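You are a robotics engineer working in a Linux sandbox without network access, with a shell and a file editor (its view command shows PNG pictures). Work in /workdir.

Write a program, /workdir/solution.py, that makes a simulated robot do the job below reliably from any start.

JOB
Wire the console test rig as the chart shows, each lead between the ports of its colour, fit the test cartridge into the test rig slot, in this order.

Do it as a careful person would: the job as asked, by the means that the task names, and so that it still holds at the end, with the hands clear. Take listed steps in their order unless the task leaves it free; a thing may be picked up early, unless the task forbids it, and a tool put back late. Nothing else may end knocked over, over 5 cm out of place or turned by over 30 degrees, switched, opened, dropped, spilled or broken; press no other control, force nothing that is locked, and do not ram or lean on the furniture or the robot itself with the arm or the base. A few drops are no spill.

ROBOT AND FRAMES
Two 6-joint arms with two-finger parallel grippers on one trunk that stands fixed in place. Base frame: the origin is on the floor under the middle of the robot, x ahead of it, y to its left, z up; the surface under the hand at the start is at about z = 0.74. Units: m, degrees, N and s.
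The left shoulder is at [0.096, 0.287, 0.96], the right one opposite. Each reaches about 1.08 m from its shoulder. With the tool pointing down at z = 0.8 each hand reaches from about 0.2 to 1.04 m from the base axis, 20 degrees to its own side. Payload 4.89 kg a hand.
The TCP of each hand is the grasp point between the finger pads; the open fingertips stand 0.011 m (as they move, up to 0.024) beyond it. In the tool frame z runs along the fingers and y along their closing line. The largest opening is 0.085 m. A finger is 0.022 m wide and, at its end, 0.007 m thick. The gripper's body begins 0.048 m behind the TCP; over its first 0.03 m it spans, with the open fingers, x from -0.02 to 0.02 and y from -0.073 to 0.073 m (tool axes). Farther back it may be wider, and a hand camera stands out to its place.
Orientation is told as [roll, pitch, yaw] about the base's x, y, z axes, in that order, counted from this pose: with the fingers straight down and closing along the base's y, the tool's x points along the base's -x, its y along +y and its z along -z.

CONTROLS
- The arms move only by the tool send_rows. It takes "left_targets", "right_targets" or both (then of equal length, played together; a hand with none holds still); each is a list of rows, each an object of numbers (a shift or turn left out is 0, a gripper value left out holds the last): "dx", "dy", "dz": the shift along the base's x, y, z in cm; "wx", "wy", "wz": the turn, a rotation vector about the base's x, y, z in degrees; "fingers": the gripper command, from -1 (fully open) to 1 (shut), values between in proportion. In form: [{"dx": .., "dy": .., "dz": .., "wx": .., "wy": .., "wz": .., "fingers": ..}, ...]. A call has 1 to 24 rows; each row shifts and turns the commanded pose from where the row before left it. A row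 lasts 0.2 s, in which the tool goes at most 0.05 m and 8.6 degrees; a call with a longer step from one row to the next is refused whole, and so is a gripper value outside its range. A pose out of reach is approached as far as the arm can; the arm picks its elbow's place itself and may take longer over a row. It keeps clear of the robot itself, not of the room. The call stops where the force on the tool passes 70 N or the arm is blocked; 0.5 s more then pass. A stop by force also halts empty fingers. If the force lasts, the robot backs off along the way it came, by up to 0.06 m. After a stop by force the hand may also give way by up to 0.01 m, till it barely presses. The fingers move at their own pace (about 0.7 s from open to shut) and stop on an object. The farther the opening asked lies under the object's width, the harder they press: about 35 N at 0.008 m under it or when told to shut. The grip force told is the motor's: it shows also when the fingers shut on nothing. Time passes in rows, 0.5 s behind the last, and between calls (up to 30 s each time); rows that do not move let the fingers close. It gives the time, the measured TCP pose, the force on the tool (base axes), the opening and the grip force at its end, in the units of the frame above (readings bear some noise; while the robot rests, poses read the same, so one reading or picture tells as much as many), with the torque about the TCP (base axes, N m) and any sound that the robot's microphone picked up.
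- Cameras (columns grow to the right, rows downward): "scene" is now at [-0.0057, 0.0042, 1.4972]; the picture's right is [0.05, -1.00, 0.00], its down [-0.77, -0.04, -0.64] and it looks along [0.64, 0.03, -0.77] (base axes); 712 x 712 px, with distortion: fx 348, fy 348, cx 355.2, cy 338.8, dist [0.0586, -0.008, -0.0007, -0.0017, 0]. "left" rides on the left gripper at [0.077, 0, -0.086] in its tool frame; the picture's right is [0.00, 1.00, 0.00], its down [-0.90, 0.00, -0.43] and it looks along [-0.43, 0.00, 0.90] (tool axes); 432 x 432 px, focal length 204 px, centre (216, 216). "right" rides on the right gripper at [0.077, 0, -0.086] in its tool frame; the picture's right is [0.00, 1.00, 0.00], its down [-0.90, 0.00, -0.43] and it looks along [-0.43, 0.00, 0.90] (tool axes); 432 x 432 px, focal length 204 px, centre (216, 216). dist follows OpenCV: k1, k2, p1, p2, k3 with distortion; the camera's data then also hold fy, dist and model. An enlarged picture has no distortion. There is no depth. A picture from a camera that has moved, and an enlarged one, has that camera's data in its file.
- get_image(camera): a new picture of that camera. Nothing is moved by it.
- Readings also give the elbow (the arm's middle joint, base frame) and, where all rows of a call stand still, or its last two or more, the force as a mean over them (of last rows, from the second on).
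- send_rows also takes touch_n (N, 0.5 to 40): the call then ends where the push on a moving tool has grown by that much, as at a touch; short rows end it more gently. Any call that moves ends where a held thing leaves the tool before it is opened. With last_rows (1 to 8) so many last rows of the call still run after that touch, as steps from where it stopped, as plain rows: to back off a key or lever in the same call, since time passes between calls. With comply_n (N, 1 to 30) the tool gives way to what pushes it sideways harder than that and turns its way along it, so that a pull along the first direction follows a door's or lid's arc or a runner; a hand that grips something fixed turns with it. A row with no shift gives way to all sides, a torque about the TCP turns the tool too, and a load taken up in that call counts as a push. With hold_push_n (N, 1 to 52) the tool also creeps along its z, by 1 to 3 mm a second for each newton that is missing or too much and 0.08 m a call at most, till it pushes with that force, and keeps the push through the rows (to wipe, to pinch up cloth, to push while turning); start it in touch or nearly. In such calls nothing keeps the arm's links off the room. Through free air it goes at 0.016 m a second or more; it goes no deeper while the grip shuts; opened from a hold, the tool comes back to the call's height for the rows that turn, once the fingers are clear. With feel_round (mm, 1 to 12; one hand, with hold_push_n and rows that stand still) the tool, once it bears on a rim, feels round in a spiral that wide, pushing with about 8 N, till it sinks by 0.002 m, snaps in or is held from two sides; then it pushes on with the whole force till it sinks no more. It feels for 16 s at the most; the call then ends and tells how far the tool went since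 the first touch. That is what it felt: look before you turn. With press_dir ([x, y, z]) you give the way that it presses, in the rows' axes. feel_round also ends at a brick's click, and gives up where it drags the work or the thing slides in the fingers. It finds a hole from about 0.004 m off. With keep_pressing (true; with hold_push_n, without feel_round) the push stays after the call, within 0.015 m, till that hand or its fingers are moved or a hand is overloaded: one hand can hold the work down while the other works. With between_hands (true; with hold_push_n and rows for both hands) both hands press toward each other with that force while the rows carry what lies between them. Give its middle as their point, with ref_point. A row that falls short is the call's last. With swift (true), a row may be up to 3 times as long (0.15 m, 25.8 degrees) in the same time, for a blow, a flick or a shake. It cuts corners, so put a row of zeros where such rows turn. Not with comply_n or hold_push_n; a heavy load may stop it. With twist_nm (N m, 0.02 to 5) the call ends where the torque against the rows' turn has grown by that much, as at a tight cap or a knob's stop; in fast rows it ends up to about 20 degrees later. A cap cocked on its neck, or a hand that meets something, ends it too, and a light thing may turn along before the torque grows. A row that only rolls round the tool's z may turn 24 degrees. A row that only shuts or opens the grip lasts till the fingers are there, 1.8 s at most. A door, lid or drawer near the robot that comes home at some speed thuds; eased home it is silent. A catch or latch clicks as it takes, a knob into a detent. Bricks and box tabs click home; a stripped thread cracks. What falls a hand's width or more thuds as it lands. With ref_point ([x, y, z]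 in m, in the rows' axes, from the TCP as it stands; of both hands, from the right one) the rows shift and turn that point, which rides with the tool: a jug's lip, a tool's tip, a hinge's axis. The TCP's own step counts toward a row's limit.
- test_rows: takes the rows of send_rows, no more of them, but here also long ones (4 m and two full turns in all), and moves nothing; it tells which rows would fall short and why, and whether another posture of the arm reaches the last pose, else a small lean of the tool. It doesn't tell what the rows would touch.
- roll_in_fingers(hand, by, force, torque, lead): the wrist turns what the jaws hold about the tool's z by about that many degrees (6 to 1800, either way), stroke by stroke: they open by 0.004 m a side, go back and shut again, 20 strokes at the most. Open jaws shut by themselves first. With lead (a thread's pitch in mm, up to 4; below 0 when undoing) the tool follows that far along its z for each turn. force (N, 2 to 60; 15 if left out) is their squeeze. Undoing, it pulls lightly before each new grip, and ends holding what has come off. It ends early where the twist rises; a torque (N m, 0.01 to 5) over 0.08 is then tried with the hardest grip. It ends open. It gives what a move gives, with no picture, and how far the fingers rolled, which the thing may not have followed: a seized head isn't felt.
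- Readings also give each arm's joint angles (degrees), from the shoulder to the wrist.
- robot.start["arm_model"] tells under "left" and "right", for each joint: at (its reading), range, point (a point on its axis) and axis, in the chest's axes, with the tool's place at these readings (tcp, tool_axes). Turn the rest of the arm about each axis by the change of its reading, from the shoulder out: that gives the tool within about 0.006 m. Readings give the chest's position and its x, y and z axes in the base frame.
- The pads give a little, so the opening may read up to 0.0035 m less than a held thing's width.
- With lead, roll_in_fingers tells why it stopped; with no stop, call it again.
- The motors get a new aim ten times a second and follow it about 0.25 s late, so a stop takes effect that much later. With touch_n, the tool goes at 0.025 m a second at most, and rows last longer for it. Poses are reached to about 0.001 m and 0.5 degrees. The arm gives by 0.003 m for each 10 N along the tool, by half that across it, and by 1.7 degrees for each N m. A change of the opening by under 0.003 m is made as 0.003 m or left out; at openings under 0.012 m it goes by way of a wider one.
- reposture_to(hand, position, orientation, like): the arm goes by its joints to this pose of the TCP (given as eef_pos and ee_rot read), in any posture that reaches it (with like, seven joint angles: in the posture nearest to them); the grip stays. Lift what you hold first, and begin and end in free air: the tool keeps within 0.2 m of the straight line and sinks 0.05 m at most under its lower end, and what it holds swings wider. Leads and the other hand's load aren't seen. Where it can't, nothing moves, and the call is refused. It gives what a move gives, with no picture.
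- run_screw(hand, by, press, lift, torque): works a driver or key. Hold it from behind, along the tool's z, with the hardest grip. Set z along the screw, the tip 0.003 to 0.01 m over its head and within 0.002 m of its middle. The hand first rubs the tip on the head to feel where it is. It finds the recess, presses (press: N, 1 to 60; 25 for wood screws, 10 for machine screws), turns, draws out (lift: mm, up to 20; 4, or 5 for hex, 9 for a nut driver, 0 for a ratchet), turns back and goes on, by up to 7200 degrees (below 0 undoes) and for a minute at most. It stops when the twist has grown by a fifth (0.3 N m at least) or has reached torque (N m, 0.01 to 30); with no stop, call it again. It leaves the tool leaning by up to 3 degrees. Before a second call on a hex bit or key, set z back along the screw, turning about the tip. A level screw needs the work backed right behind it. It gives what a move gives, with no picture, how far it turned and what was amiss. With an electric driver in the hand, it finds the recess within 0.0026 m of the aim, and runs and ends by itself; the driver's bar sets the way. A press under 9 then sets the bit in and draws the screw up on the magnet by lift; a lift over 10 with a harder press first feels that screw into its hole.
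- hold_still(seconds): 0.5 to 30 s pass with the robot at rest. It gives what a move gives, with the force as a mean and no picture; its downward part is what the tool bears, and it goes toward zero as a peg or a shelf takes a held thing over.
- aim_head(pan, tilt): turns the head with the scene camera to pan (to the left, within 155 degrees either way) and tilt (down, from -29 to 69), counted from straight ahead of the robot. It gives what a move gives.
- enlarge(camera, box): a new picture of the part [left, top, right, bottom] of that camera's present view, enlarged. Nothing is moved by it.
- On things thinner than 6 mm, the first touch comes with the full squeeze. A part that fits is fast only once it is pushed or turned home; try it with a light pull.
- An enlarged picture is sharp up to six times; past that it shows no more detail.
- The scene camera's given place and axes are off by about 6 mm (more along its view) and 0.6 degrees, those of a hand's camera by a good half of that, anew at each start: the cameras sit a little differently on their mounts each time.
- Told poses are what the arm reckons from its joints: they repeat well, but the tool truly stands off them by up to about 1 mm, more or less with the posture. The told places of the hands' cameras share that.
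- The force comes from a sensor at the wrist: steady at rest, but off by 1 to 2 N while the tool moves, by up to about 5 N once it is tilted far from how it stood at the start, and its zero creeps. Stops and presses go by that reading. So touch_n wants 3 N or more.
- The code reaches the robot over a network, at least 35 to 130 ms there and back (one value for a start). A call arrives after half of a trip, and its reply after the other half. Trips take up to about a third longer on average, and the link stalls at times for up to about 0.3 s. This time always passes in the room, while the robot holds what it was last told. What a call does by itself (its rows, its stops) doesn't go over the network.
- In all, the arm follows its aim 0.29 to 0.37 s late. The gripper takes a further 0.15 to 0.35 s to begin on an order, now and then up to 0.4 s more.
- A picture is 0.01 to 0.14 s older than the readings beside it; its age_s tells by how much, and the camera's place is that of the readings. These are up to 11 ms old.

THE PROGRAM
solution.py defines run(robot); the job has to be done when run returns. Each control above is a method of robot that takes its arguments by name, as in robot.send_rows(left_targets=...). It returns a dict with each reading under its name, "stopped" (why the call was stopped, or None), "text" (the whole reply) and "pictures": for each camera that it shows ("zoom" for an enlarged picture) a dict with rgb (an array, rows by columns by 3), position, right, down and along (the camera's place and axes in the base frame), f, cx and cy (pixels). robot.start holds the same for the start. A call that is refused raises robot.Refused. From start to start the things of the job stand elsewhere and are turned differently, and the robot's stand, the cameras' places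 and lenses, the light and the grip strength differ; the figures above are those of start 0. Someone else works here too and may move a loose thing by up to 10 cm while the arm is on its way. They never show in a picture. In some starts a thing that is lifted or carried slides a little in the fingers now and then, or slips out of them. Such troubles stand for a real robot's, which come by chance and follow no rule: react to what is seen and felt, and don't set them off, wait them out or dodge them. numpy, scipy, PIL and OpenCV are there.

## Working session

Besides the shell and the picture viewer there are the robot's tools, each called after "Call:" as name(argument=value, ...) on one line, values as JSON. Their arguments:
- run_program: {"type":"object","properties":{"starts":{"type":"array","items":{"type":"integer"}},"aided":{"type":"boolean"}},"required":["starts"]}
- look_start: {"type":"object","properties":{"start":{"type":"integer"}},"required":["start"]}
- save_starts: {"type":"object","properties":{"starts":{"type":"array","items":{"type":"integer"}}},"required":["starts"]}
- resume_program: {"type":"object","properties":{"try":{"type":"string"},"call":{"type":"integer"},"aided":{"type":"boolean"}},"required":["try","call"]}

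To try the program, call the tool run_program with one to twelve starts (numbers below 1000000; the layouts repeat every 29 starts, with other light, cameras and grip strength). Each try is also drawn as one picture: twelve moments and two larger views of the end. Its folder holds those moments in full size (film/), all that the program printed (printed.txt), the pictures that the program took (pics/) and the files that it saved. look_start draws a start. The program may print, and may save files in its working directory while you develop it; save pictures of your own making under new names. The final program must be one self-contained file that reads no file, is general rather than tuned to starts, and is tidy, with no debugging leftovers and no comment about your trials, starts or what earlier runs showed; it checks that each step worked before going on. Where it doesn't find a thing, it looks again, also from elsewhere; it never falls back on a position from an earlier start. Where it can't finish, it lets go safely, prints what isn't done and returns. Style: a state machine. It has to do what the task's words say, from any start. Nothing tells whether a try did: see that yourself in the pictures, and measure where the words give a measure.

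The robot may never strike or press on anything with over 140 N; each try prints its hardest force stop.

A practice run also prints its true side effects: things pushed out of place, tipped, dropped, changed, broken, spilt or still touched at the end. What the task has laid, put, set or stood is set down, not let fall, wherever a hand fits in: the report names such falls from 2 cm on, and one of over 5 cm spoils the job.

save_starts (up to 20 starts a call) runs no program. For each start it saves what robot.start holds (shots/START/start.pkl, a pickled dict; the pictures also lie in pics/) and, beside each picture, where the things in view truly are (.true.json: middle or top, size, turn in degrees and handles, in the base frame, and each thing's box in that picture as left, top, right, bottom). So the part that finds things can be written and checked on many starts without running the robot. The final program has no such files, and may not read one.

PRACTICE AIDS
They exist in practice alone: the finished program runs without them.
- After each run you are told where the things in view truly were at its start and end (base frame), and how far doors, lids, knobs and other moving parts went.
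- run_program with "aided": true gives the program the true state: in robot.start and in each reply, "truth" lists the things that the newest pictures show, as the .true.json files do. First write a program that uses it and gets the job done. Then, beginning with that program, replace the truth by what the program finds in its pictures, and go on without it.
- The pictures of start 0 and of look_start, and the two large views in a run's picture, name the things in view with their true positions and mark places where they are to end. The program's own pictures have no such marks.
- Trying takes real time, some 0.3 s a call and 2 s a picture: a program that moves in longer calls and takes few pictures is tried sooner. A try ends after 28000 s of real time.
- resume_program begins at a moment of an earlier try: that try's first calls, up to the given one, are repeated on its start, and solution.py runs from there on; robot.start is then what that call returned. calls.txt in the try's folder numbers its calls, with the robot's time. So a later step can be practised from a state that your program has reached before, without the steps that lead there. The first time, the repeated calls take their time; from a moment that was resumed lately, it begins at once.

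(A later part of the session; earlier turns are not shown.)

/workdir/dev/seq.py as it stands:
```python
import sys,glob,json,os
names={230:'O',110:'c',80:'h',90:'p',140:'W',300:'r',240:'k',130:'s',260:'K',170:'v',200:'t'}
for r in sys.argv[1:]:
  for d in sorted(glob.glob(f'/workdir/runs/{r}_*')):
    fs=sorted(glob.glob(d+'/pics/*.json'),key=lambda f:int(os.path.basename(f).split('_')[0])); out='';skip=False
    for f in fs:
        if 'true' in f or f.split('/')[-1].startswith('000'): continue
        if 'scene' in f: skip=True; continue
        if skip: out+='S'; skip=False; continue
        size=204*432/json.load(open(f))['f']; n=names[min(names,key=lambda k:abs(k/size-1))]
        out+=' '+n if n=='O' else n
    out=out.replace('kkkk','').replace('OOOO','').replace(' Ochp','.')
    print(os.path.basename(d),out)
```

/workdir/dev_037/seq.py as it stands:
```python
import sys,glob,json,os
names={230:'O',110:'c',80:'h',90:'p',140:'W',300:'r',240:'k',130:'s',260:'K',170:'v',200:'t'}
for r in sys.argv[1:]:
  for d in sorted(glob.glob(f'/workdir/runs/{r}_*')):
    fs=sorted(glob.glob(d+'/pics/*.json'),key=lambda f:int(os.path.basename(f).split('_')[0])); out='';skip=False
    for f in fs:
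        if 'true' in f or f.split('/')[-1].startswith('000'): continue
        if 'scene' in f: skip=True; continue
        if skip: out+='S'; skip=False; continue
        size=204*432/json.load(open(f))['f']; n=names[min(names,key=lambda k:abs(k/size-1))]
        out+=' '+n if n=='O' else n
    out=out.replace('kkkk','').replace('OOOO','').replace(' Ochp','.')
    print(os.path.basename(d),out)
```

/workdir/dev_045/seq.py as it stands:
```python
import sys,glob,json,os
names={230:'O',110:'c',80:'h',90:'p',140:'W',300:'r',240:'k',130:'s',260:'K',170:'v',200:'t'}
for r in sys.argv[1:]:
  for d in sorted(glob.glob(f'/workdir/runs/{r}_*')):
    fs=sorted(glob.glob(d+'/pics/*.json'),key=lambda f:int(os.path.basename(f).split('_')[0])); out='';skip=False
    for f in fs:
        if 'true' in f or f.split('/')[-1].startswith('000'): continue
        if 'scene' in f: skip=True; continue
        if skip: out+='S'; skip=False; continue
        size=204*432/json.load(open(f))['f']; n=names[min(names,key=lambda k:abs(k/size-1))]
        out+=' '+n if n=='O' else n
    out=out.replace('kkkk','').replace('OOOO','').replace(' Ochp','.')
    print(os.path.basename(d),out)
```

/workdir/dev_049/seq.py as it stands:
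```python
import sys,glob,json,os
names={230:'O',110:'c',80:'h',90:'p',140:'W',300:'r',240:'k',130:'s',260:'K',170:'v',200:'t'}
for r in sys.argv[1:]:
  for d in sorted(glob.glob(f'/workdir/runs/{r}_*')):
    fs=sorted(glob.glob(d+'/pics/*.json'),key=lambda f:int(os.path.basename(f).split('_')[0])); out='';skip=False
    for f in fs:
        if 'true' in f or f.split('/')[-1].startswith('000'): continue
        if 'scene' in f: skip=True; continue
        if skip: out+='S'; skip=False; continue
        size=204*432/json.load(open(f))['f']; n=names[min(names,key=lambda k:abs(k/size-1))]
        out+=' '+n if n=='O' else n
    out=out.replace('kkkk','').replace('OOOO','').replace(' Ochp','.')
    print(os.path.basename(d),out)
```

Call:
run_program(starts=[766,767,768,769,770,771,772,773,774,775,776,777])

```text
start 766: the program ran to its end; ended at 539 s after 312 calls; force stops 0; side effects: none; picture: runs/049_start766/film.png
truly, at the start (base frame, m): patch lead middle [0.396, 0.481, 0.741]; power plug middle [0.47, 0.542, 0.746], turned -63.0 degrees; power plug middle [0.489, 0.505, 0.746], turned -63.0 degrees; patch lead middle [0.49, 0.599, 0.743]; phono plug middle [0.581, 0.626, 0.746], turned -86.0 degrees; phono plug middle [0.584, 0.584, 0.746], turned -86.0 degrees; patch lead middle [0.803, 0.447, 0.743]; phono plug middle [0.884, 0.497, 0.746], turned -71.0 degrees; phono plug middle [0.898, 0.458, 0.746], turned -71.0 degrees; patch lead middle [0.442, -0.425, 0.743]; phono plug middle [0.536, -0.413, 0.746], turned -95.0 degrees; phono plug middle [0.532, -0.455, 0.746], turned -95.0 degrees; patch lead middle [0.595, -0.471, 0.743]; monitor plug middle [0.691, -0.442, 0.746], turned -96.0 degrees; monitor plug middle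 [0.687, -0.483, 0.746], turned -96.0 degrees; test cartridge middle [0.651, 0.437, 0.785], turned 1.0 degrees
truly, at the end (base frame, m): patch lead middle [0.521, 0.294, 0.762]; power plug middle [0.609, 0.342, 0.784], turned -89.0 degrees; power plug middle [0.611, 0.25, 0.783], turned -90.0 degrees; patch lead middle [0.535, 0.012, 0.762]; phono plug middle [0.612, 0.099, 0.784], turned -88.0 degrees; phono plug middle [0.615, -0.073, 0.784], turned -90.0 degrees; patch lead middle [0.533, 0.101, 0.766]; phono plug middle [0.611, 0.189, 0.784], turned -89.0 degrees; phono plug middle [0.613, 0.017, 0.784], turned -90.0 degrees; patch lead middle [0.574, 0.057, 0.776]; phono plug middle [0.614, -0.028, 0.784], turned -89.0 degrees; phono plug middle [0.612, 0.145, 0.784], turned -91.0 degrees; patch lead middle [0.529, -0.176, 0.771]; monitor plug middle [0.619, -0.24, 0.784], turned -90.0 degrees; monitor plug middle [0.618, -0.128, 0.784], turned 91.0 degrees; test cartridge middle [0.68, 0.175, 0.847], turned -89.0 degrees
Done: the rig is wired and the cartridge is fitted.

start 767: the program ran to its end; ended at 535 s after 292 calls; force stops 0; side effects: none; picture: runs/049_start767/film.png
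truly, at the start (base frame, m): patch lead middle [0.533, 0.497, 0.743]; power plug middle [0.629, 0.501, 0.746], turned -100.0 degrees; power plug middle [0.622, 0.46, 0.746], turned -100.0 degrees; patch lead middle [0.538, 0.556, 0.743]; phono plug middle [0.631, 0.577, 0.746], turned -90.0 degrees; phono plug middle [0.631, 0.535, 0.746], turned -90.0 degrees; patch lead middle [0.799, 0.466, 0.743]; phono plug middle [0.88, 0.514, 0.746], turned -69.0 degrees; phono plug middle [0.895, 0.475, 0.746], turned -69.0 degrees; patch lead middle [0.566, -0.545, 0.743]; phono plug middle [0.655, -0.509, 0.746], turned -81.0 degrees; phono plug middle [0.661, -0.551, 0.746], turned -81.0 degrees; patch lead middle [0.642, -0.539, 0.744]; monitor plug middle [0.739, -0.514, 0.746], turned -99.0 degrees; monitor plug middle [0.733, -0.556, 0.746], turned -99.0 degrees; test cartridge middle [0.688, 0.391, 0.785], turned 2.0 degrees
truly, at the end (base frame, m): patch lead middle [0.561, 0.246, 0.763]; power plug middle [0.648, 0.295, 0.784], turned -88.0 degrees; power plug middle [0.652, 0.203, 0.784], turned -88.0 degrees; patch lead middle [0.582, -0.036, 0.762]; phono plug middle [0.657, 0.053, 0.784], turned -87.0 degrees; phono plug middle [0.663, -0.12, 0.784], turned -89.0 degrees; patch lead middle [0.577, 0.054, 0.766]; phono plug middle [0.654, 0.143, 0.784], turned -87.0 degrees; phono plug middle [0.66, -0.03, 0.784], turned -89.0 degrees; patch lead middle [0.623, 0.01, 0.777]; phono plug middle [0.662, -0.075, 0.784], turned -88.0 degrees; phono plug middle [0.655, 0.098, 0.784], turned -90.0 degrees; patch lead middle [0.631, -0.223, 0.769]; monitor plug middle [0.672, -0.286, 0.784], turned -88.0 degrees; monitor plug middle [0.668, -0.173, 0.784],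 turned -88.0 degrees; test cartridge middle [0.723, 0.131, 0.847], turned -88.0 degrees
Done: the rig is wired and the cartridge is fitted.

start 768: the program ran to its end; ended at 508 s after 295 calls; force stops 0; side effects: none; picture: runs/049_start768/film.png
truly, at the start (base frame, m): patch lead middle [0.52, 0.381, 0.743]; power plug middle [0.598, 0.435, 0.746], turned -68.0 degrees; power plug middle [0.614, 0.396, 0.746], turned -68.0 degrees; patch lead middle [0.494, 0.511, 0.743]; phono plug middle [0.588, 0.526, 0.746], turned -94.0 degrees; phono plug middle [0.585, 0.484, 0.746], turned -94.0 degrees; patch lead middle [0.756, 0.505, 0.743]; phono plug middle [0.85, 0.491, 0.746], turned -111.0 degrees; phono plug middle [0.836, 0.452, 0.746], turned -111.0 degrees; patch lead middle [0.542, -0.585, 0.743]; phono plug middle [0.628, -0.542, 0.746], turned -76.0 degrees; phono plug middle [0.638, -0.583, 0.746], turned -76.0 degrees; patch lead middle [0.64, -0.541, 0.743]; monitor plug middle [0.727, -0.586, 0.746], turned -105.0 degrees; test cartridge middle [0.619, 0.318, 0.785], turned 2.0 degrees; test rig slot middle [0.651, 0.056, 0.823], turned -88.0 degrees
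truly, at the end (base frame, m): patch lead middle [0.489, 0.179, 0.777]; power plug middle [0.581, 0.13, 0.784], turned -88.0 degrees; power plug middle [0.579, 0.221, 0.784], turned 94.0 degrees; patch lead middle [0.52, -0.108, 0.774]; phono plug middle [0.59, -0.193, 0.784], turned -89.0 degrees; phono plug middle [0.585, -0.021, 0.784], turned -88.0 degrees; patch lead middle [0.505, -0.019, 0.767]; phono plug middle [0.582, 0.069, 0.784], turned -88.0 degrees; phono plug middle [0.587, -0.103, 0.784], turned -89.0 degrees; patch lead middle [0.507, -0.064, 0.763]; phono plug middle [0.584, 0.024, 0.784], turned -88.0 degrees; phono plug middle [0.588, -0.148, 0.784], turned -89.0 degrees; patch lead middle [0.504, -0.312, 0.78]; monitor plug middle [0.596, -0.36, 0.784], turned 91.0 degrees; monitor plug middle [0.594, -0.247, 0.784], turned -88.0 degrees; test cartridge middle [0.652, 0.057, 0.847], turned -88.0 degrees
Done: the rig is wired and the cartridge is fitted.

start 769: the program ran to its end; ended at 538 s after 303 calls; force stops 0; side effects: none; picture: runs/049_start769/film.png
truly, at the start (base frame, m): patch lead middle [0.611, 0.549, 0.743]; power plug middle [0.707, 0.541, 0.746], turned -108.0 degrees; power plug middle [0.694, 0.501, 0.746], turned -108.0 degrees; patch lead middle [0.614, 0.61, 0.743]; phono plug middle [0.708, 0.625, 0.746], turned -93.0 degrees; phono plug middle [0.706, 0.583, 0.746], turned -93.0 degrees; patch lead middle [0.841, 0.49, 0.743]; phono plug middle [0.929, 0.485, 0.746], turned -93.0 degrees; phono plug middle [0.927, 0.444, 0.746], turned -93.0 degrees; patch lead middle [0.715, -0.48, 0.743]; phono plug middle [0.807, -0.456, 0.746], turned -88.0 degrees; phono plug middle [0.808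, -0.498, 0.746], turned -88.0 degrees; patch lead middle [0.509, -0.54, 0.742]; monitor plug middle [0.602, -0.507, 0.746], turned -83.0 degrees; monitor plug middle [0.607, -0.549, 0.746], turned -83.0 degrees; test cartridge middle [0.76, 0.431, 0.785], turned 1.0 degrees
truly, at the end (base frame, m): patch lead middle [0.631, 0.288, 0.763]; power plug middle [0.719, 0.335, 0.784], turned -89.0 degrees; power plug middle [0.72, 0.244, 0.784], turned -89.0 degrees; patch lead middle [0.646, 0.006, 0.762]; phono plug middle [0.722, 0.093, 0.784], turned -89.0 degrees; phono plug middle [0.725, -0.079, 0.784], turned -90.0 degrees; patch lead middle [0.644, 0.101, 0.766]; phono plug middle [0.721, 0.183, 0.784], turned -88.0 degrees; phono plug middle [0.724, 0.011, 0.784], turned -90.0 degrees; patch lead middle [0.684, 0.051, 0.774]; phono plug middle [0.724, -0.034, 0.783], turned -90.0 degrees; phono plug middle [0.722, 0.139, 0.784], turned -89.0 degrees; patch lead middle [0.688, -0.175, 0.761]; monitor plug middle [0.73, -0.246, 0.784], turned -89.0 degrees; monitor plug middle [0.728, -0.133, 0.784], turned -89.0 degrees; test cartridge middle [0.79, 0.17, 0.847], turned -89.0 degrees
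Done: the rig is wired and the cartridge is fitted.

start 770: the program ran to its end; ended at 524 s after 294 calls; force stops 0; side effects: none; picture: runs/049_start770/film.png
truly, at the start (base frame, m): patch lead middle [0.63, 0.471, 0.743]; power plug middle [0.721, 0.5, 0.746], turned -85.0 degrees; power plug middle [0.725, 0.458, 0.746], turned -85.0 degrees; patch lead middle [0.606, 0.551, 0.743]; phono plug middle [0.698, 0.572, 0.746], turned -90.0 degrees; phono plug middle [0.698, 0.53, 0.746], turned -90.0 degrees; patch lead middle [0.912, 0.33, 0.743]; phono plug middle [0.986, 0.39, 0.746], turned -64.0 degrees; phono plug middle [1.004, 0.352, 0.746], turned -64.0 degrees; patch lead middle [0.612, -0.544, 0.743]; phono plug middle [0.707, -0.534, 0.746], turned -96.0 degrees; phono plug middle [0.702, -0.576, 0.746], turned -96.0 degrees; patch lead middle [0.689, -0.592, 0.744]; monitor plug middle [0.778, -0.562, 0.746], turned -76.0 degrees; monitor plug middle [0.788, -0.603, 0.746], turned -76.0 degrees; test cartridge middle [0.746, 0.391, 0.785], turned -1.0 degrees
truly, at the end (base frame, m): patch lead middle [0.655, 0.275, 0.767]; power plug middle [0.701, 0.205, 0.784], turned -91.0 degrees; power plug middle [0.702, 0.296, 0.784], turned -90.0 degrees; patch lead middle [0.619, -0.031, 0.765]; phono plug middle [0.699, 0.054, 0.784], turned -90.0 degrees; phono plug middle [0.697, -0.118, 0.784], turned -92.0 degrees; patch lead middle [0.658, 0.058, 0.795]; phono plug middle [0.698, -0.028, 0.784], turned -91.0 degrees; phono plug middle [0.7, 0.145, 0.784], turned -92.0 degrees; patch lead middle [0.618, 0.018, 0.784]; phono plug middle [0.698, -0.073, 0.784], turned -91.0 degrees; phono plug middle [0.699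, 0.1, 0.784], turned 90.0 degrees; patch lead middle [0.608, -0.225, 0.784]; monitor plug middle [0.698, -0.285, 0.784], turned -91.0 degrees; monitor plug middle [0.699, -0.172, 0.784], turned 91.0 degrees; test cartridge middle [0.769, 0.129, 0.847], turned -91.0 degrees
Done: the rig is wired and the cartridge is fitted.

start 771: the program ran to its end; ended at 548 s after 314 calls; force stops 0; side effects: none; picture: runs/049_start771/film.png
truly, at the start (base frame, m): patch lead middle [0.435, 0.333, 0.743]; power plug middle [0.511, 0.391, 0.746], turned -66.0 degrees; power plug middle [0.529, 0.353, 0.746], turned -66.0 degrees; patch lead middle [0.44, 0.454, 0.743]; phono plug middle [0.533, 0.475, 0.746], turned -90.0 degrees; phono plug middle [0.533, 0.433, 0.746], turned -90.0 degrees; patch lead middle [0.737, 0.31, 0.743]; phono plug middle [0.81, 0.286, 0.746], turned -94.0 degrees; phono plug middle [0.807, 0.244, 0.746], turned -94.0 degrees; patch lead middle [0.403, -0.632, 0.743]; phono plug middle [0.489, -0.591, 0.746], turned -77.0 degrees; phono plug middle [0.499, -0.632, 0.746], turned -77.0 degrees; patch lead middle [0.587, -0.712, 0.743]; monitor plug middle [0.653, -0.639, 0.746], turned -54.0 degrees; monitor plug middle [0.677, -0.674, 0.746], turned -54.0 degrees; test cartridge middle [0.624, 0.283, 0.785], turned 0.0 degrees
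truly, at the end (base frame, m): patch lead middle [0.493, 0.142, 0.763]; power plug middle [0.581, 0.188, 0.784], turned -90.0 degrees; power plug middle [0.581, 0.096, 0.784], turned -90.0 degrees; patch lead middle [0.503, -0.14, 0.764]; phono plug middle [0.581, -0.054, 0.784], turned -89.0 degrees; phono plug middle [0.581, -0.227, 0.784], turned -91.0 degrees; patch lead middle [0.502, -0.042, 0.772]; phono plug middle [0.581, 0.036, 0.784], turned -89.0 degrees; phono plug middle [0.581, -0.137, 0.784], turned -90.0 degrees; patch lead middle [0.501, -0.091, 0.773]; phono plug middle [0.581, -0.182, 0.784], turned -91.0 degrees; phono plug middle [0.581, -0.009, 0.784], turned 91.0 degrees; patch lead middle [0.494, -0.331, 0.78]; monitor plug middle [0.584, -0.394, 0.784], turned -90.0 degrees; monitor plug middle [0.584, -0.281, 0.784], turned 90.0 degrees; test cartridge middle [0.65, 0.021, 0.847], turned -90.0 degrees
Done: the rig is wired and the cartridge is fitted.

start 772: the program ran to its end; ended at 515 s after 293 calls; force stops 0; side effects: none; picture: runs/049_start772/film.png
truly, at the start (base frame, m): patch lead middle [0.607, 0.415, 0.743]; power plug middle [0.694, 0.456, 0.746], turned -77.0 degrees; power plug middle [0.703, 0.415, 0.746], turned -77.0 degrees; patch lead middle [0.674, 0.509, 0.743]; phono plug middle [0.768, 0.527, 0.746], turned -92.0 degrees; phono plug middle [0.766, 0.485, 0.746], turned -92.0 degrees; patch lead middle [0.877, 0.442, 0.743]; phono plug middle [0.967, 0.472, 0.746], turned -84.0 degrees; phono plug middle [0.971, 0.43, 0.746], turned -84.0 degrees; patch lead middle [0.729, -0.588, 0.743]; phono plug middle [0.802, -0.526, 0.746], turned -62.0 degrees; phono plug middle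 [0.821, -0.563, 0.746], turned -62.0 degrees; patch lead middle [0.779, -0.638, 0.743]; monitor plug middle [0.873, -0.613, 0.746], turned -87.0 degrees; monitor plug middle [0.875, -0.655, 0.746], turned -87.0 degrees; test cartridge middle [0.81, 0.346, 0.785], turned 1.0 degrees
truly, at the end (base frame, m): patch lead middle [0.68, 0.202, 0.763]; power plug middle [0.768, 0.25, 0.784], turned -89.0 degrees; power plug middle [0.77, 0.158, 0.783], turned -89.0 degrees; patch lead middle [0.695, -0.079, 0.762]; phono plug middle [0.771, 0.008, 0.784], turned -89.0 degrees; phono plug middle [0.774, -0.165, 0.784], turned -90.0 degrees; patch lead middle [0.692, 0.01, 0.766]; phono plug middle [0.77, 0.098, 0.784], turned -88.0 degrees; phono plug middle [0.773, -0.075, 0.784], turned -90.0 degrees; patch lead middle [0.74, -0.035, 0.779]; phono plug middle [0.773, -0.12, 0.784], turned -89.0 degrees; phono plug middle [0.771, 0.053, 0.784], turned -91.0 degrees; patch lead middle [0.687, -0.271, 0.778]; monitor plug middle [0.779, -0.332, 0.784], turned -89.0 degrees; monitor plug middle [0.777, -0.219, 0.784], turned 91.0 degrees; test cartridge middle [0.839, 0.084, 0.847], turned -89.0 degrees
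Done: the rig is wired and the cartridge is fitted.

start 773: the program ran to its end; ended at 514 s after 294 calls; force stops 0; side effects: none; picture: runs/049_start773/film.png
truly, at the start (base frame, m): patch lead middle [0.609, 0.481, 0.743]; power plug middle [0.701, 0.507, 0.746], turned -87.0 degrees; power plug middle [0.703, 0.465, 0.746], turned -87.0 degrees; patch lead middle [0.507, 0.566, 0.742]; phono plug middle [0.602, 0.572, 0.746], turned -99.0 degrees; phono plug middle [0.596, 0.531, 0.746], turned -98.0 degrees; patch lead middle [0.879, 0.478, 0.743]; phono plug middle [0.97, 0.505, 0.746], turned -86.0 degrees; phono plug middle [0.973, 0.463, 0.746], turned -86.0 degrees; patch lead middle [0.617, -0.54, 0.743]; phono plug middle [0.696, -0.486, 0.746], turned -69.0 degrees; phono plug middle [0.712, -0.525, 0.746], turned -69.0 degrees; patch lead middle [0.716, -0.582, 0.743]; monitor plug middle [0.812, -0.564, 0.746], turned -92.0 degrees; monitor plug middle [0.811, -0.606, 0.746], turned -92.0 degrees; test cartridge middle [0.752, 0.379, 0.785], turned -4.0 degrees
truly, at the end (base frame, m): patch lead middle [0.61, 0.249, 0.762]; power plug middle [0.702, 0.288, 0.784], turned -95.0 degrees; power plug middle [0.694, 0.196, 0.783], turned -95.0 degrees; patch lead middle [0.599, -0.034, 0.762]; phono plug middle [0.683, 0.046, 0.784], turned -94.0 degrees; phono plug middle [0.67, -0.126, 0.784], turned -95.0 degrees; patch lead middle [0.604, 0.056, 0.766]; phono plug middle [0.69, 0.136, 0.784], turned -94.0 degrees; phono plug middle [0.676, -0.036, 0.784], turned -95.0 degrees; patch lead middle [0.637, 0.011, 0.775]; phono plug middle [0.673, -0.081, 0.783], turned -94.0 degrees; phono plug middle [0.686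, 0.092, 0.784], turned -96.0 degrees; patch lead middle [0.574, -0.223, 0.777]; monitor plug middle [0.659, -0.292, 0.784], turned -95.0 degrees; monitor plug middle [0.668, -0.18, 0.784], turned 86.0 degrees; test cartridge middle [0.757, 0.116, 0.847], turned -95.0 degrees
Done: the rig is wired and the cartridge is fitted.

start 774: the program ran to its end; ended at 513 s after 293 calls; force stops 0; side effects: none; picture: runs/049_start774/film.png
truly, at the start (base frame, m): patch lead middle [0.602, 0.442, 0.743]; power plug middle [0.694, 0.436, 0.746], turned -105.0 degrees; power plug middle [0.688, 0.393, 0.746], turned -109.0 degrees; patch lead middle [0.58, 0.535, 0.743]; phono plug middle [0.68, 0.526, 0.746], turned -100.0 degrees; phono plug middle [0.658, 0.494, 0.746], turned -105.0 degrees; patch lead middle [0.825, 0.423, 0.743]; phono plug middle [0.899, 0.483, 0.746], turned -63.0 degrees; phono plug middle [0.918, 0.446, 0.746], turned -63.0 degrees; patch lead middle [0.69, -0.557, 0.743]; phono plug middle [0.784, -0.538, 0.746], turned -91.0 degrees; phono plug middle [0.783, -0.58, 0.746], turned -91.0 degrees; patch lead middle [0.54, -0.631, 0.743]; monitor plug middle [0.636, -0.61, 0.746], turned -90.0 degrees; monitor plug middle [0.636, -0.652, 0.746], turned -90.0 degrees; test cartridge middle [0.767, 0.309, 0.785], turned 0.0 degrees
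truly, at the end (base frame, m): patch lead middle [0.634, 0.169, 0.763]; power plug middle [0.723, 0.214, 0.784], turned -91.0 degrees; power plug middle [0.722, 0.122, 0.784], turned -91.0 degrees; patch lead middle [0.643, -0.114, 0.762]; phono plug middle [0.721, -0.028, 0.784], turned -89.0 degrees; phono plug middle [0.72, -0.201, 0.784], turned -91.0 degrees; patch lead middle [0.641, -0.024, 0.767]; phono plug middle [0.722, 0.062, 0.784], turned -90.0 degrees; phono plug middle [0.721, -0.111, 0.784], turned -91.0 degrees; patch lead middle [0.641, -0.069, 0.763]; phono plug middle [0.721, 0.016, 0.783], turned -89.0 degrees; phono plug middle [0.72, -0.156, 0.784], turned -92.0 degrees; patch lead middle [0.631, -0.306, 0.782]; monitor plug middle [0.721, -0.368, 0.784], turned -90.0 degrees; monitor plug middle [0.722, -0.255, 0.784], turned 91.0 degrees; test cartridge middle [0.79, 0.047, 0.847], turned -91.0 degrees
Done: the rig is wired and the cartridge is fitted.

start 775: the program ran to its end; ended at 509 s after 293 calls; force stops 0; side effects: none; picture: runs/049_start775/film.png
truly, at the start (base frame, m): patch lead middle [0.443, 0.415, 0.743]; power plug middle [0.533, 0.448, 0.746], turned -83.0 degrees; power plug middle [0.538, 0.406, 0.746], turned -83.0 degrees; patch lead middle [0.332, 0.491, 0.74]; phono plug middle [0.424, 0.515, 0.746], turned -88.0 degrees; phono plug middle [0.426, 0.473, 0.746], turned -88.0 degrees; patch lead middle [0.588, 0.451, 0.743]; phono plug middle [0.667, 0.485, 0.746], turned -80.0 degrees; phono plug middle [0.674, 0.443, 0.746], turned -80.0 degrees; patch lead middle [0.42, -0.533, 0.743]; phono plug middle [0.515, -0.528, 0.746], turned -100.0 degrees; phono plug middle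 [0.508, -0.569, 0.746], turned -100.0 degrees; patch lead middle [0.535, -0.521, 0.743]; monitor plug middle [0.633, -0.52, 0.746], turned -101.0 degrees; monitor plug middle [0.624, -0.561, 0.746], turned -101.0 degrees; test cartridge middle [0.583, 0.334, 0.785], turned 1.0 degrees
truly, at the end (base frame, m): patch lead middle [0.494, 0.213, 0.767]; power plug middle [0.545, 0.146, 0.784], turned -89.0 degrees; power plug middle [0.543, 0.237, 0.784], turned -88.0 degrees; patch lead middle [0.484, -0.092, 0.775]; phono plug middle [0.553, -0.177, 0.784], turned -90.0 degrees; phono plug middle [0.548, -0.005, 0.784], turned -88.0 degrees; patch lead middle [0.472, -0.002, 0.767]; phono plug middle [0.546, 0.085, 0.784], turned -88.0 degrees; phono plug middle [0.55, -0.087, 0.784], turned -90.0 degrees; patch lead middle [0.47, -0.048, 0.762]; phono plug middle [0.547, 0.04, 0.783], turned -87.0 degrees; phono plug middle [0.552, -0.132, 0.784], turned -90.0 degrees; patch lead middle [0.467, -0.295, 0.782]; monitor plug middle [0.559, -0.344, 0.784], turned 90.0 degrees; monitor plug middle [0.556, -0.231, 0.784], turned -88.0 degrees; test cartridge middle [0.615, 0.072, 0.847], turned -89.0 degrees
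Done: the rig is wired and the cartridge is fitted.

start 776: the program ran to its end; ended at 552 s after 313 calls; force stops 0; side effects: none; picture: runs/049_start776/film.png
truly, at the start (base frame, m): patch lead middle [0.43, 0.463, 0.739]; power plug middle [0.522, 0.487, 0.746], turned -88.0 degrees; power plug middle [0.524, 0.446, 0.746], turned -88.0 degrees; patch lead middle [0.556, 0.551, 0.743]; phono plug middle [0.648, 0.572, 0.746], turned -90.0 degrees; phono plug middle [0.648, 0.53, 0.746], turned -90.0 degrees; patch lead middle [0.877, 0.43, 0.743]; phono plug middle [0.967, 0.46, 0.746], turned -84.0 degrees; phono plug middle [0.971, 0.419, 0.746], turned -84.0 degrees; patch lead middle [0.541, -0.513, 0.743]; phono plug middle [0.635, -0.496, 0.746], turned -92.0 degrees; phono plug middle [0.633, -0.538, 0.746], turned -92.0 degrees; patch lead middle [0.557, -0.593, 0.743]; monitor plug middle [0.652, -0.569, 0.746], turned -88.0 degrees; monitor plug middle [0.653, -0.611, 0.746], turned -88.0 degrees; test cartridge middle [0.678, 0.401, 0.785], turned 1.0 degrees
truly, at the end (base frame, m): patch lead middle [0.548, 0.259, 0.763]; power plug middle [0.636, 0.306, 0.784], turned -89.0 degrees; power plug middle [0.637, 0.214, 0.784], turned -89.0 degrees; patch lead middle [0.561, -0.023, 0.764]; phono plug middle [0.638, 0.064, 0.784], turned -89.0 degrees; phono plug middle [0.64, -0.109, 0.784], turned -90.0 degrees; patch lead middle [0.558, 0.061, 0.771]; phono plug middle [0.637, 0.154, 0.784], turned -88.0 degrees; phono plug middle [0.639, -0.019, 0.784], turned -90.0 degrees; patch lead middle [0.562, 0.03, 0.775]; phono plug middle [0.64, -0.064, 0.784], turned -91.0 degrees; phono plug middle [0.638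, 0.109, 0.784], turned 92.0 degrees; patch lead middle [0.553, -0.214, 0.78]; monitor plug middle [0.644, -0.276, 0.784], turned -90.0 degrees; monitor plug middle [0.643, -0.163, 0.784], turned 91.0 degrees; test cartridge middle [0.707, 0.14, 0.847], turned -89.0 degrees
Done: the rig is wired and the cartridge is fitted.

start 777: the program ran to its end; ended at 584 s after 316 calls; force stops 0; side effects: none; picture: runs/049_start777/film.png
truly, at the start (base frame, m): patch lead middle [0.629, 0.539, 0.743]; power plug middle [0.724, 0.552, 0.746], turned -95.0 degrees; power plug middle [0.72, 0.51, 0.746], turned -95.0 degrees; patch lead middle [0.644, 0.597, 0.743]; phono plug middle [0.735, 0.625, 0.746], turned -86.0 degrees; phono plug middle [0.738, 0.583, 0.746], turned -86.0 degrees; patch lead middle [0.987, 0.521, 0.743]; phono plug middle [1.079, 0.497, 0.746], turned -117.0 degrees; phono plug middle [1.059, 0.459, 0.746], turned -117.0 degrees; patch lead middle [0.582, -0.49, 0.743]; phono plug middle [0.657, -0.431, 0.746], turned -64.0 degrees; phono plug middle [0.675, -0.468, 0.746], turned -64.0 degrees; patch lead middle [0.664, -0.543, 0.743]; monitor plug middle [0.759, -0.519, 0.746], turned -88.0 degrees; monitor plug middle [0.76, -0.561, 0.746], turned -88.0 degrees; test cartridge middle [0.783, 0.414, 0.785], turned 3.0 degrees
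truly, at the end (base frame, m): patch lead middle [0.658, 0.267, 0.762]; power plug middle [0.744, 0.317, 0.784], turned -87.0 degrees; power plug middle [0.748, 0.225, 0.783], turned -87.0 degrees; patch lead middle [0.682, -0.015, 0.763]; phono plug middle [0.756, 0.075, 0.784], turned -87.0 degrees; phono plug middle [0.764, -0.097, 0.784], turned -88.0 degrees; patch lead middle [0.676, 0.074, 0.767]; phono plug middle [0.751, 0.165, 0.784], turned -87.0 degrees; phono plug middle [0.759, -0.008, 0.784], turned -88.0 degrees; patch lead middle [0.723, 0.033, 0.778]; phono plug middle [0.762, -0.053, 0.784], turned -87.0 degrees; phono plug middle [0.753, 0.12, 0.784], turned -88.0 degrees; patch lead middle [0.685, -0.208, 0.771]; monitor plug middle [0.774, -0.264, 0.784], turned -88.0 degrees; monitor plug middle [0.769, -0.152, 0.784], turned 91.0 degrees; test cartridge middle [0.82, 0.153, 0.847], turned -88.0 degrees
Done: the rig is wired and the cartridge is fitted.
```

```bash
cd /workdir && python3 dev/seq.py runs/049_start* 2>&1 | cut -c1-220; cat runs/049_start*/printed.txt | sort | uniq -c
```

```text
     12 Done: the rig is wired and the cartridge is fitted.
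```

View /workdir/runs/049_start777/film.png

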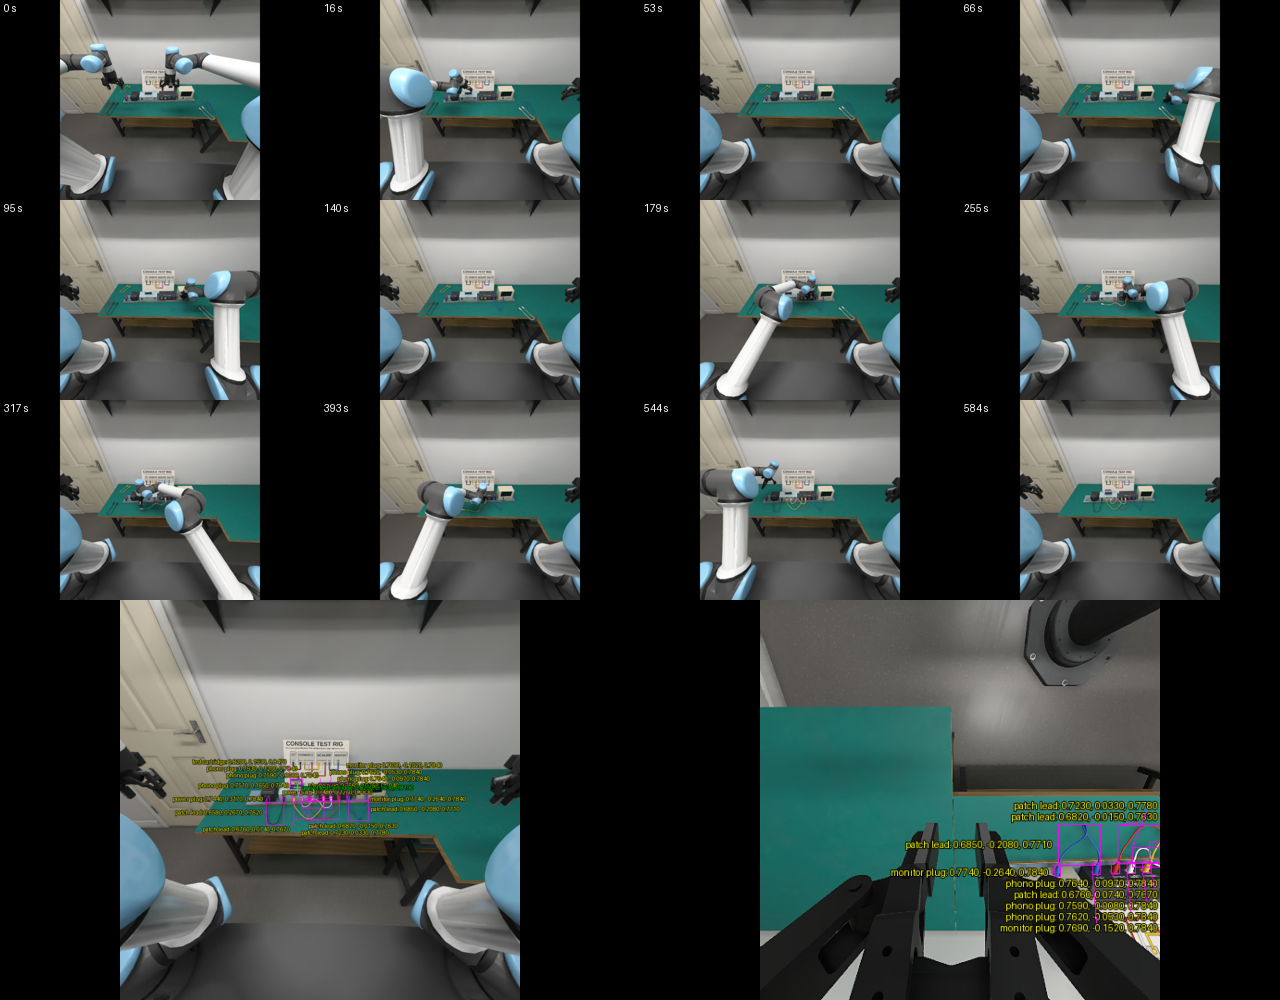

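```bash
cd /workdir && cat dev/seq.py | head -40; python3 dev/seq.py 049 | cut -c1-220
```

```text
import sys,glob,json,os
names={230:'O',110:'c',80:'h',90:'p',140:'W',300:'r',240:'k',130:'s',260:'K',170:'v',200:'t'}
for r in sys.argv[1:]:
  for d in sorted(glob.glob(f'/workdir/runs/{r}_*')):
    fs=sorted(glob.glob(d+'/pics/*.json'),key=lambda f:int(os.path.basename(f).split('_')[0])); out='';skip=False
    for f in fs:
        if 'true' in f or f.split('/')[-1].startswith('000'): continue
        if 'scene' in f: skip=True; continue
        if skip: out+='S'; skip=False; continue
        size=204*432/json.load(open(f))['f']; n=names[min(names,key=lambda k:abs(k/size-1))]
        out+=' '+n if n=='O' else n
    out=out.replace('kkkk','').replace('OOOO','').replace(' Ochp','.')
    print(os.path.basename(d),out)
049_start766 SrrSSS..... Ohp.....WWWWWKvvts
049_start767 SrrSSS..........WWWWWKvvts
049_start768 SrrSSS O..........WWWWWKvvts
049_start769 SrrSSS......hp....WWWWWKvvts
049_start770 SrrSSS..........WWWWWKvvts
049_start771 SrrSSS..... Ohp.....WWWWWKvvts
049_start772 SrrSSS..........WWWWWKvvts
049_start773 SrrSSS..........WWWWWKvvts
049_start774 SrrSSS..........WWWWWKvvts
049_start775 SrrSSS O..........WWWWWKvvts
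049_start776 SrrSSS..... Ohp.....WWWWWKvvts
049_start777 SrrSSS..... Ohp. O....WWWWWKvvts
```

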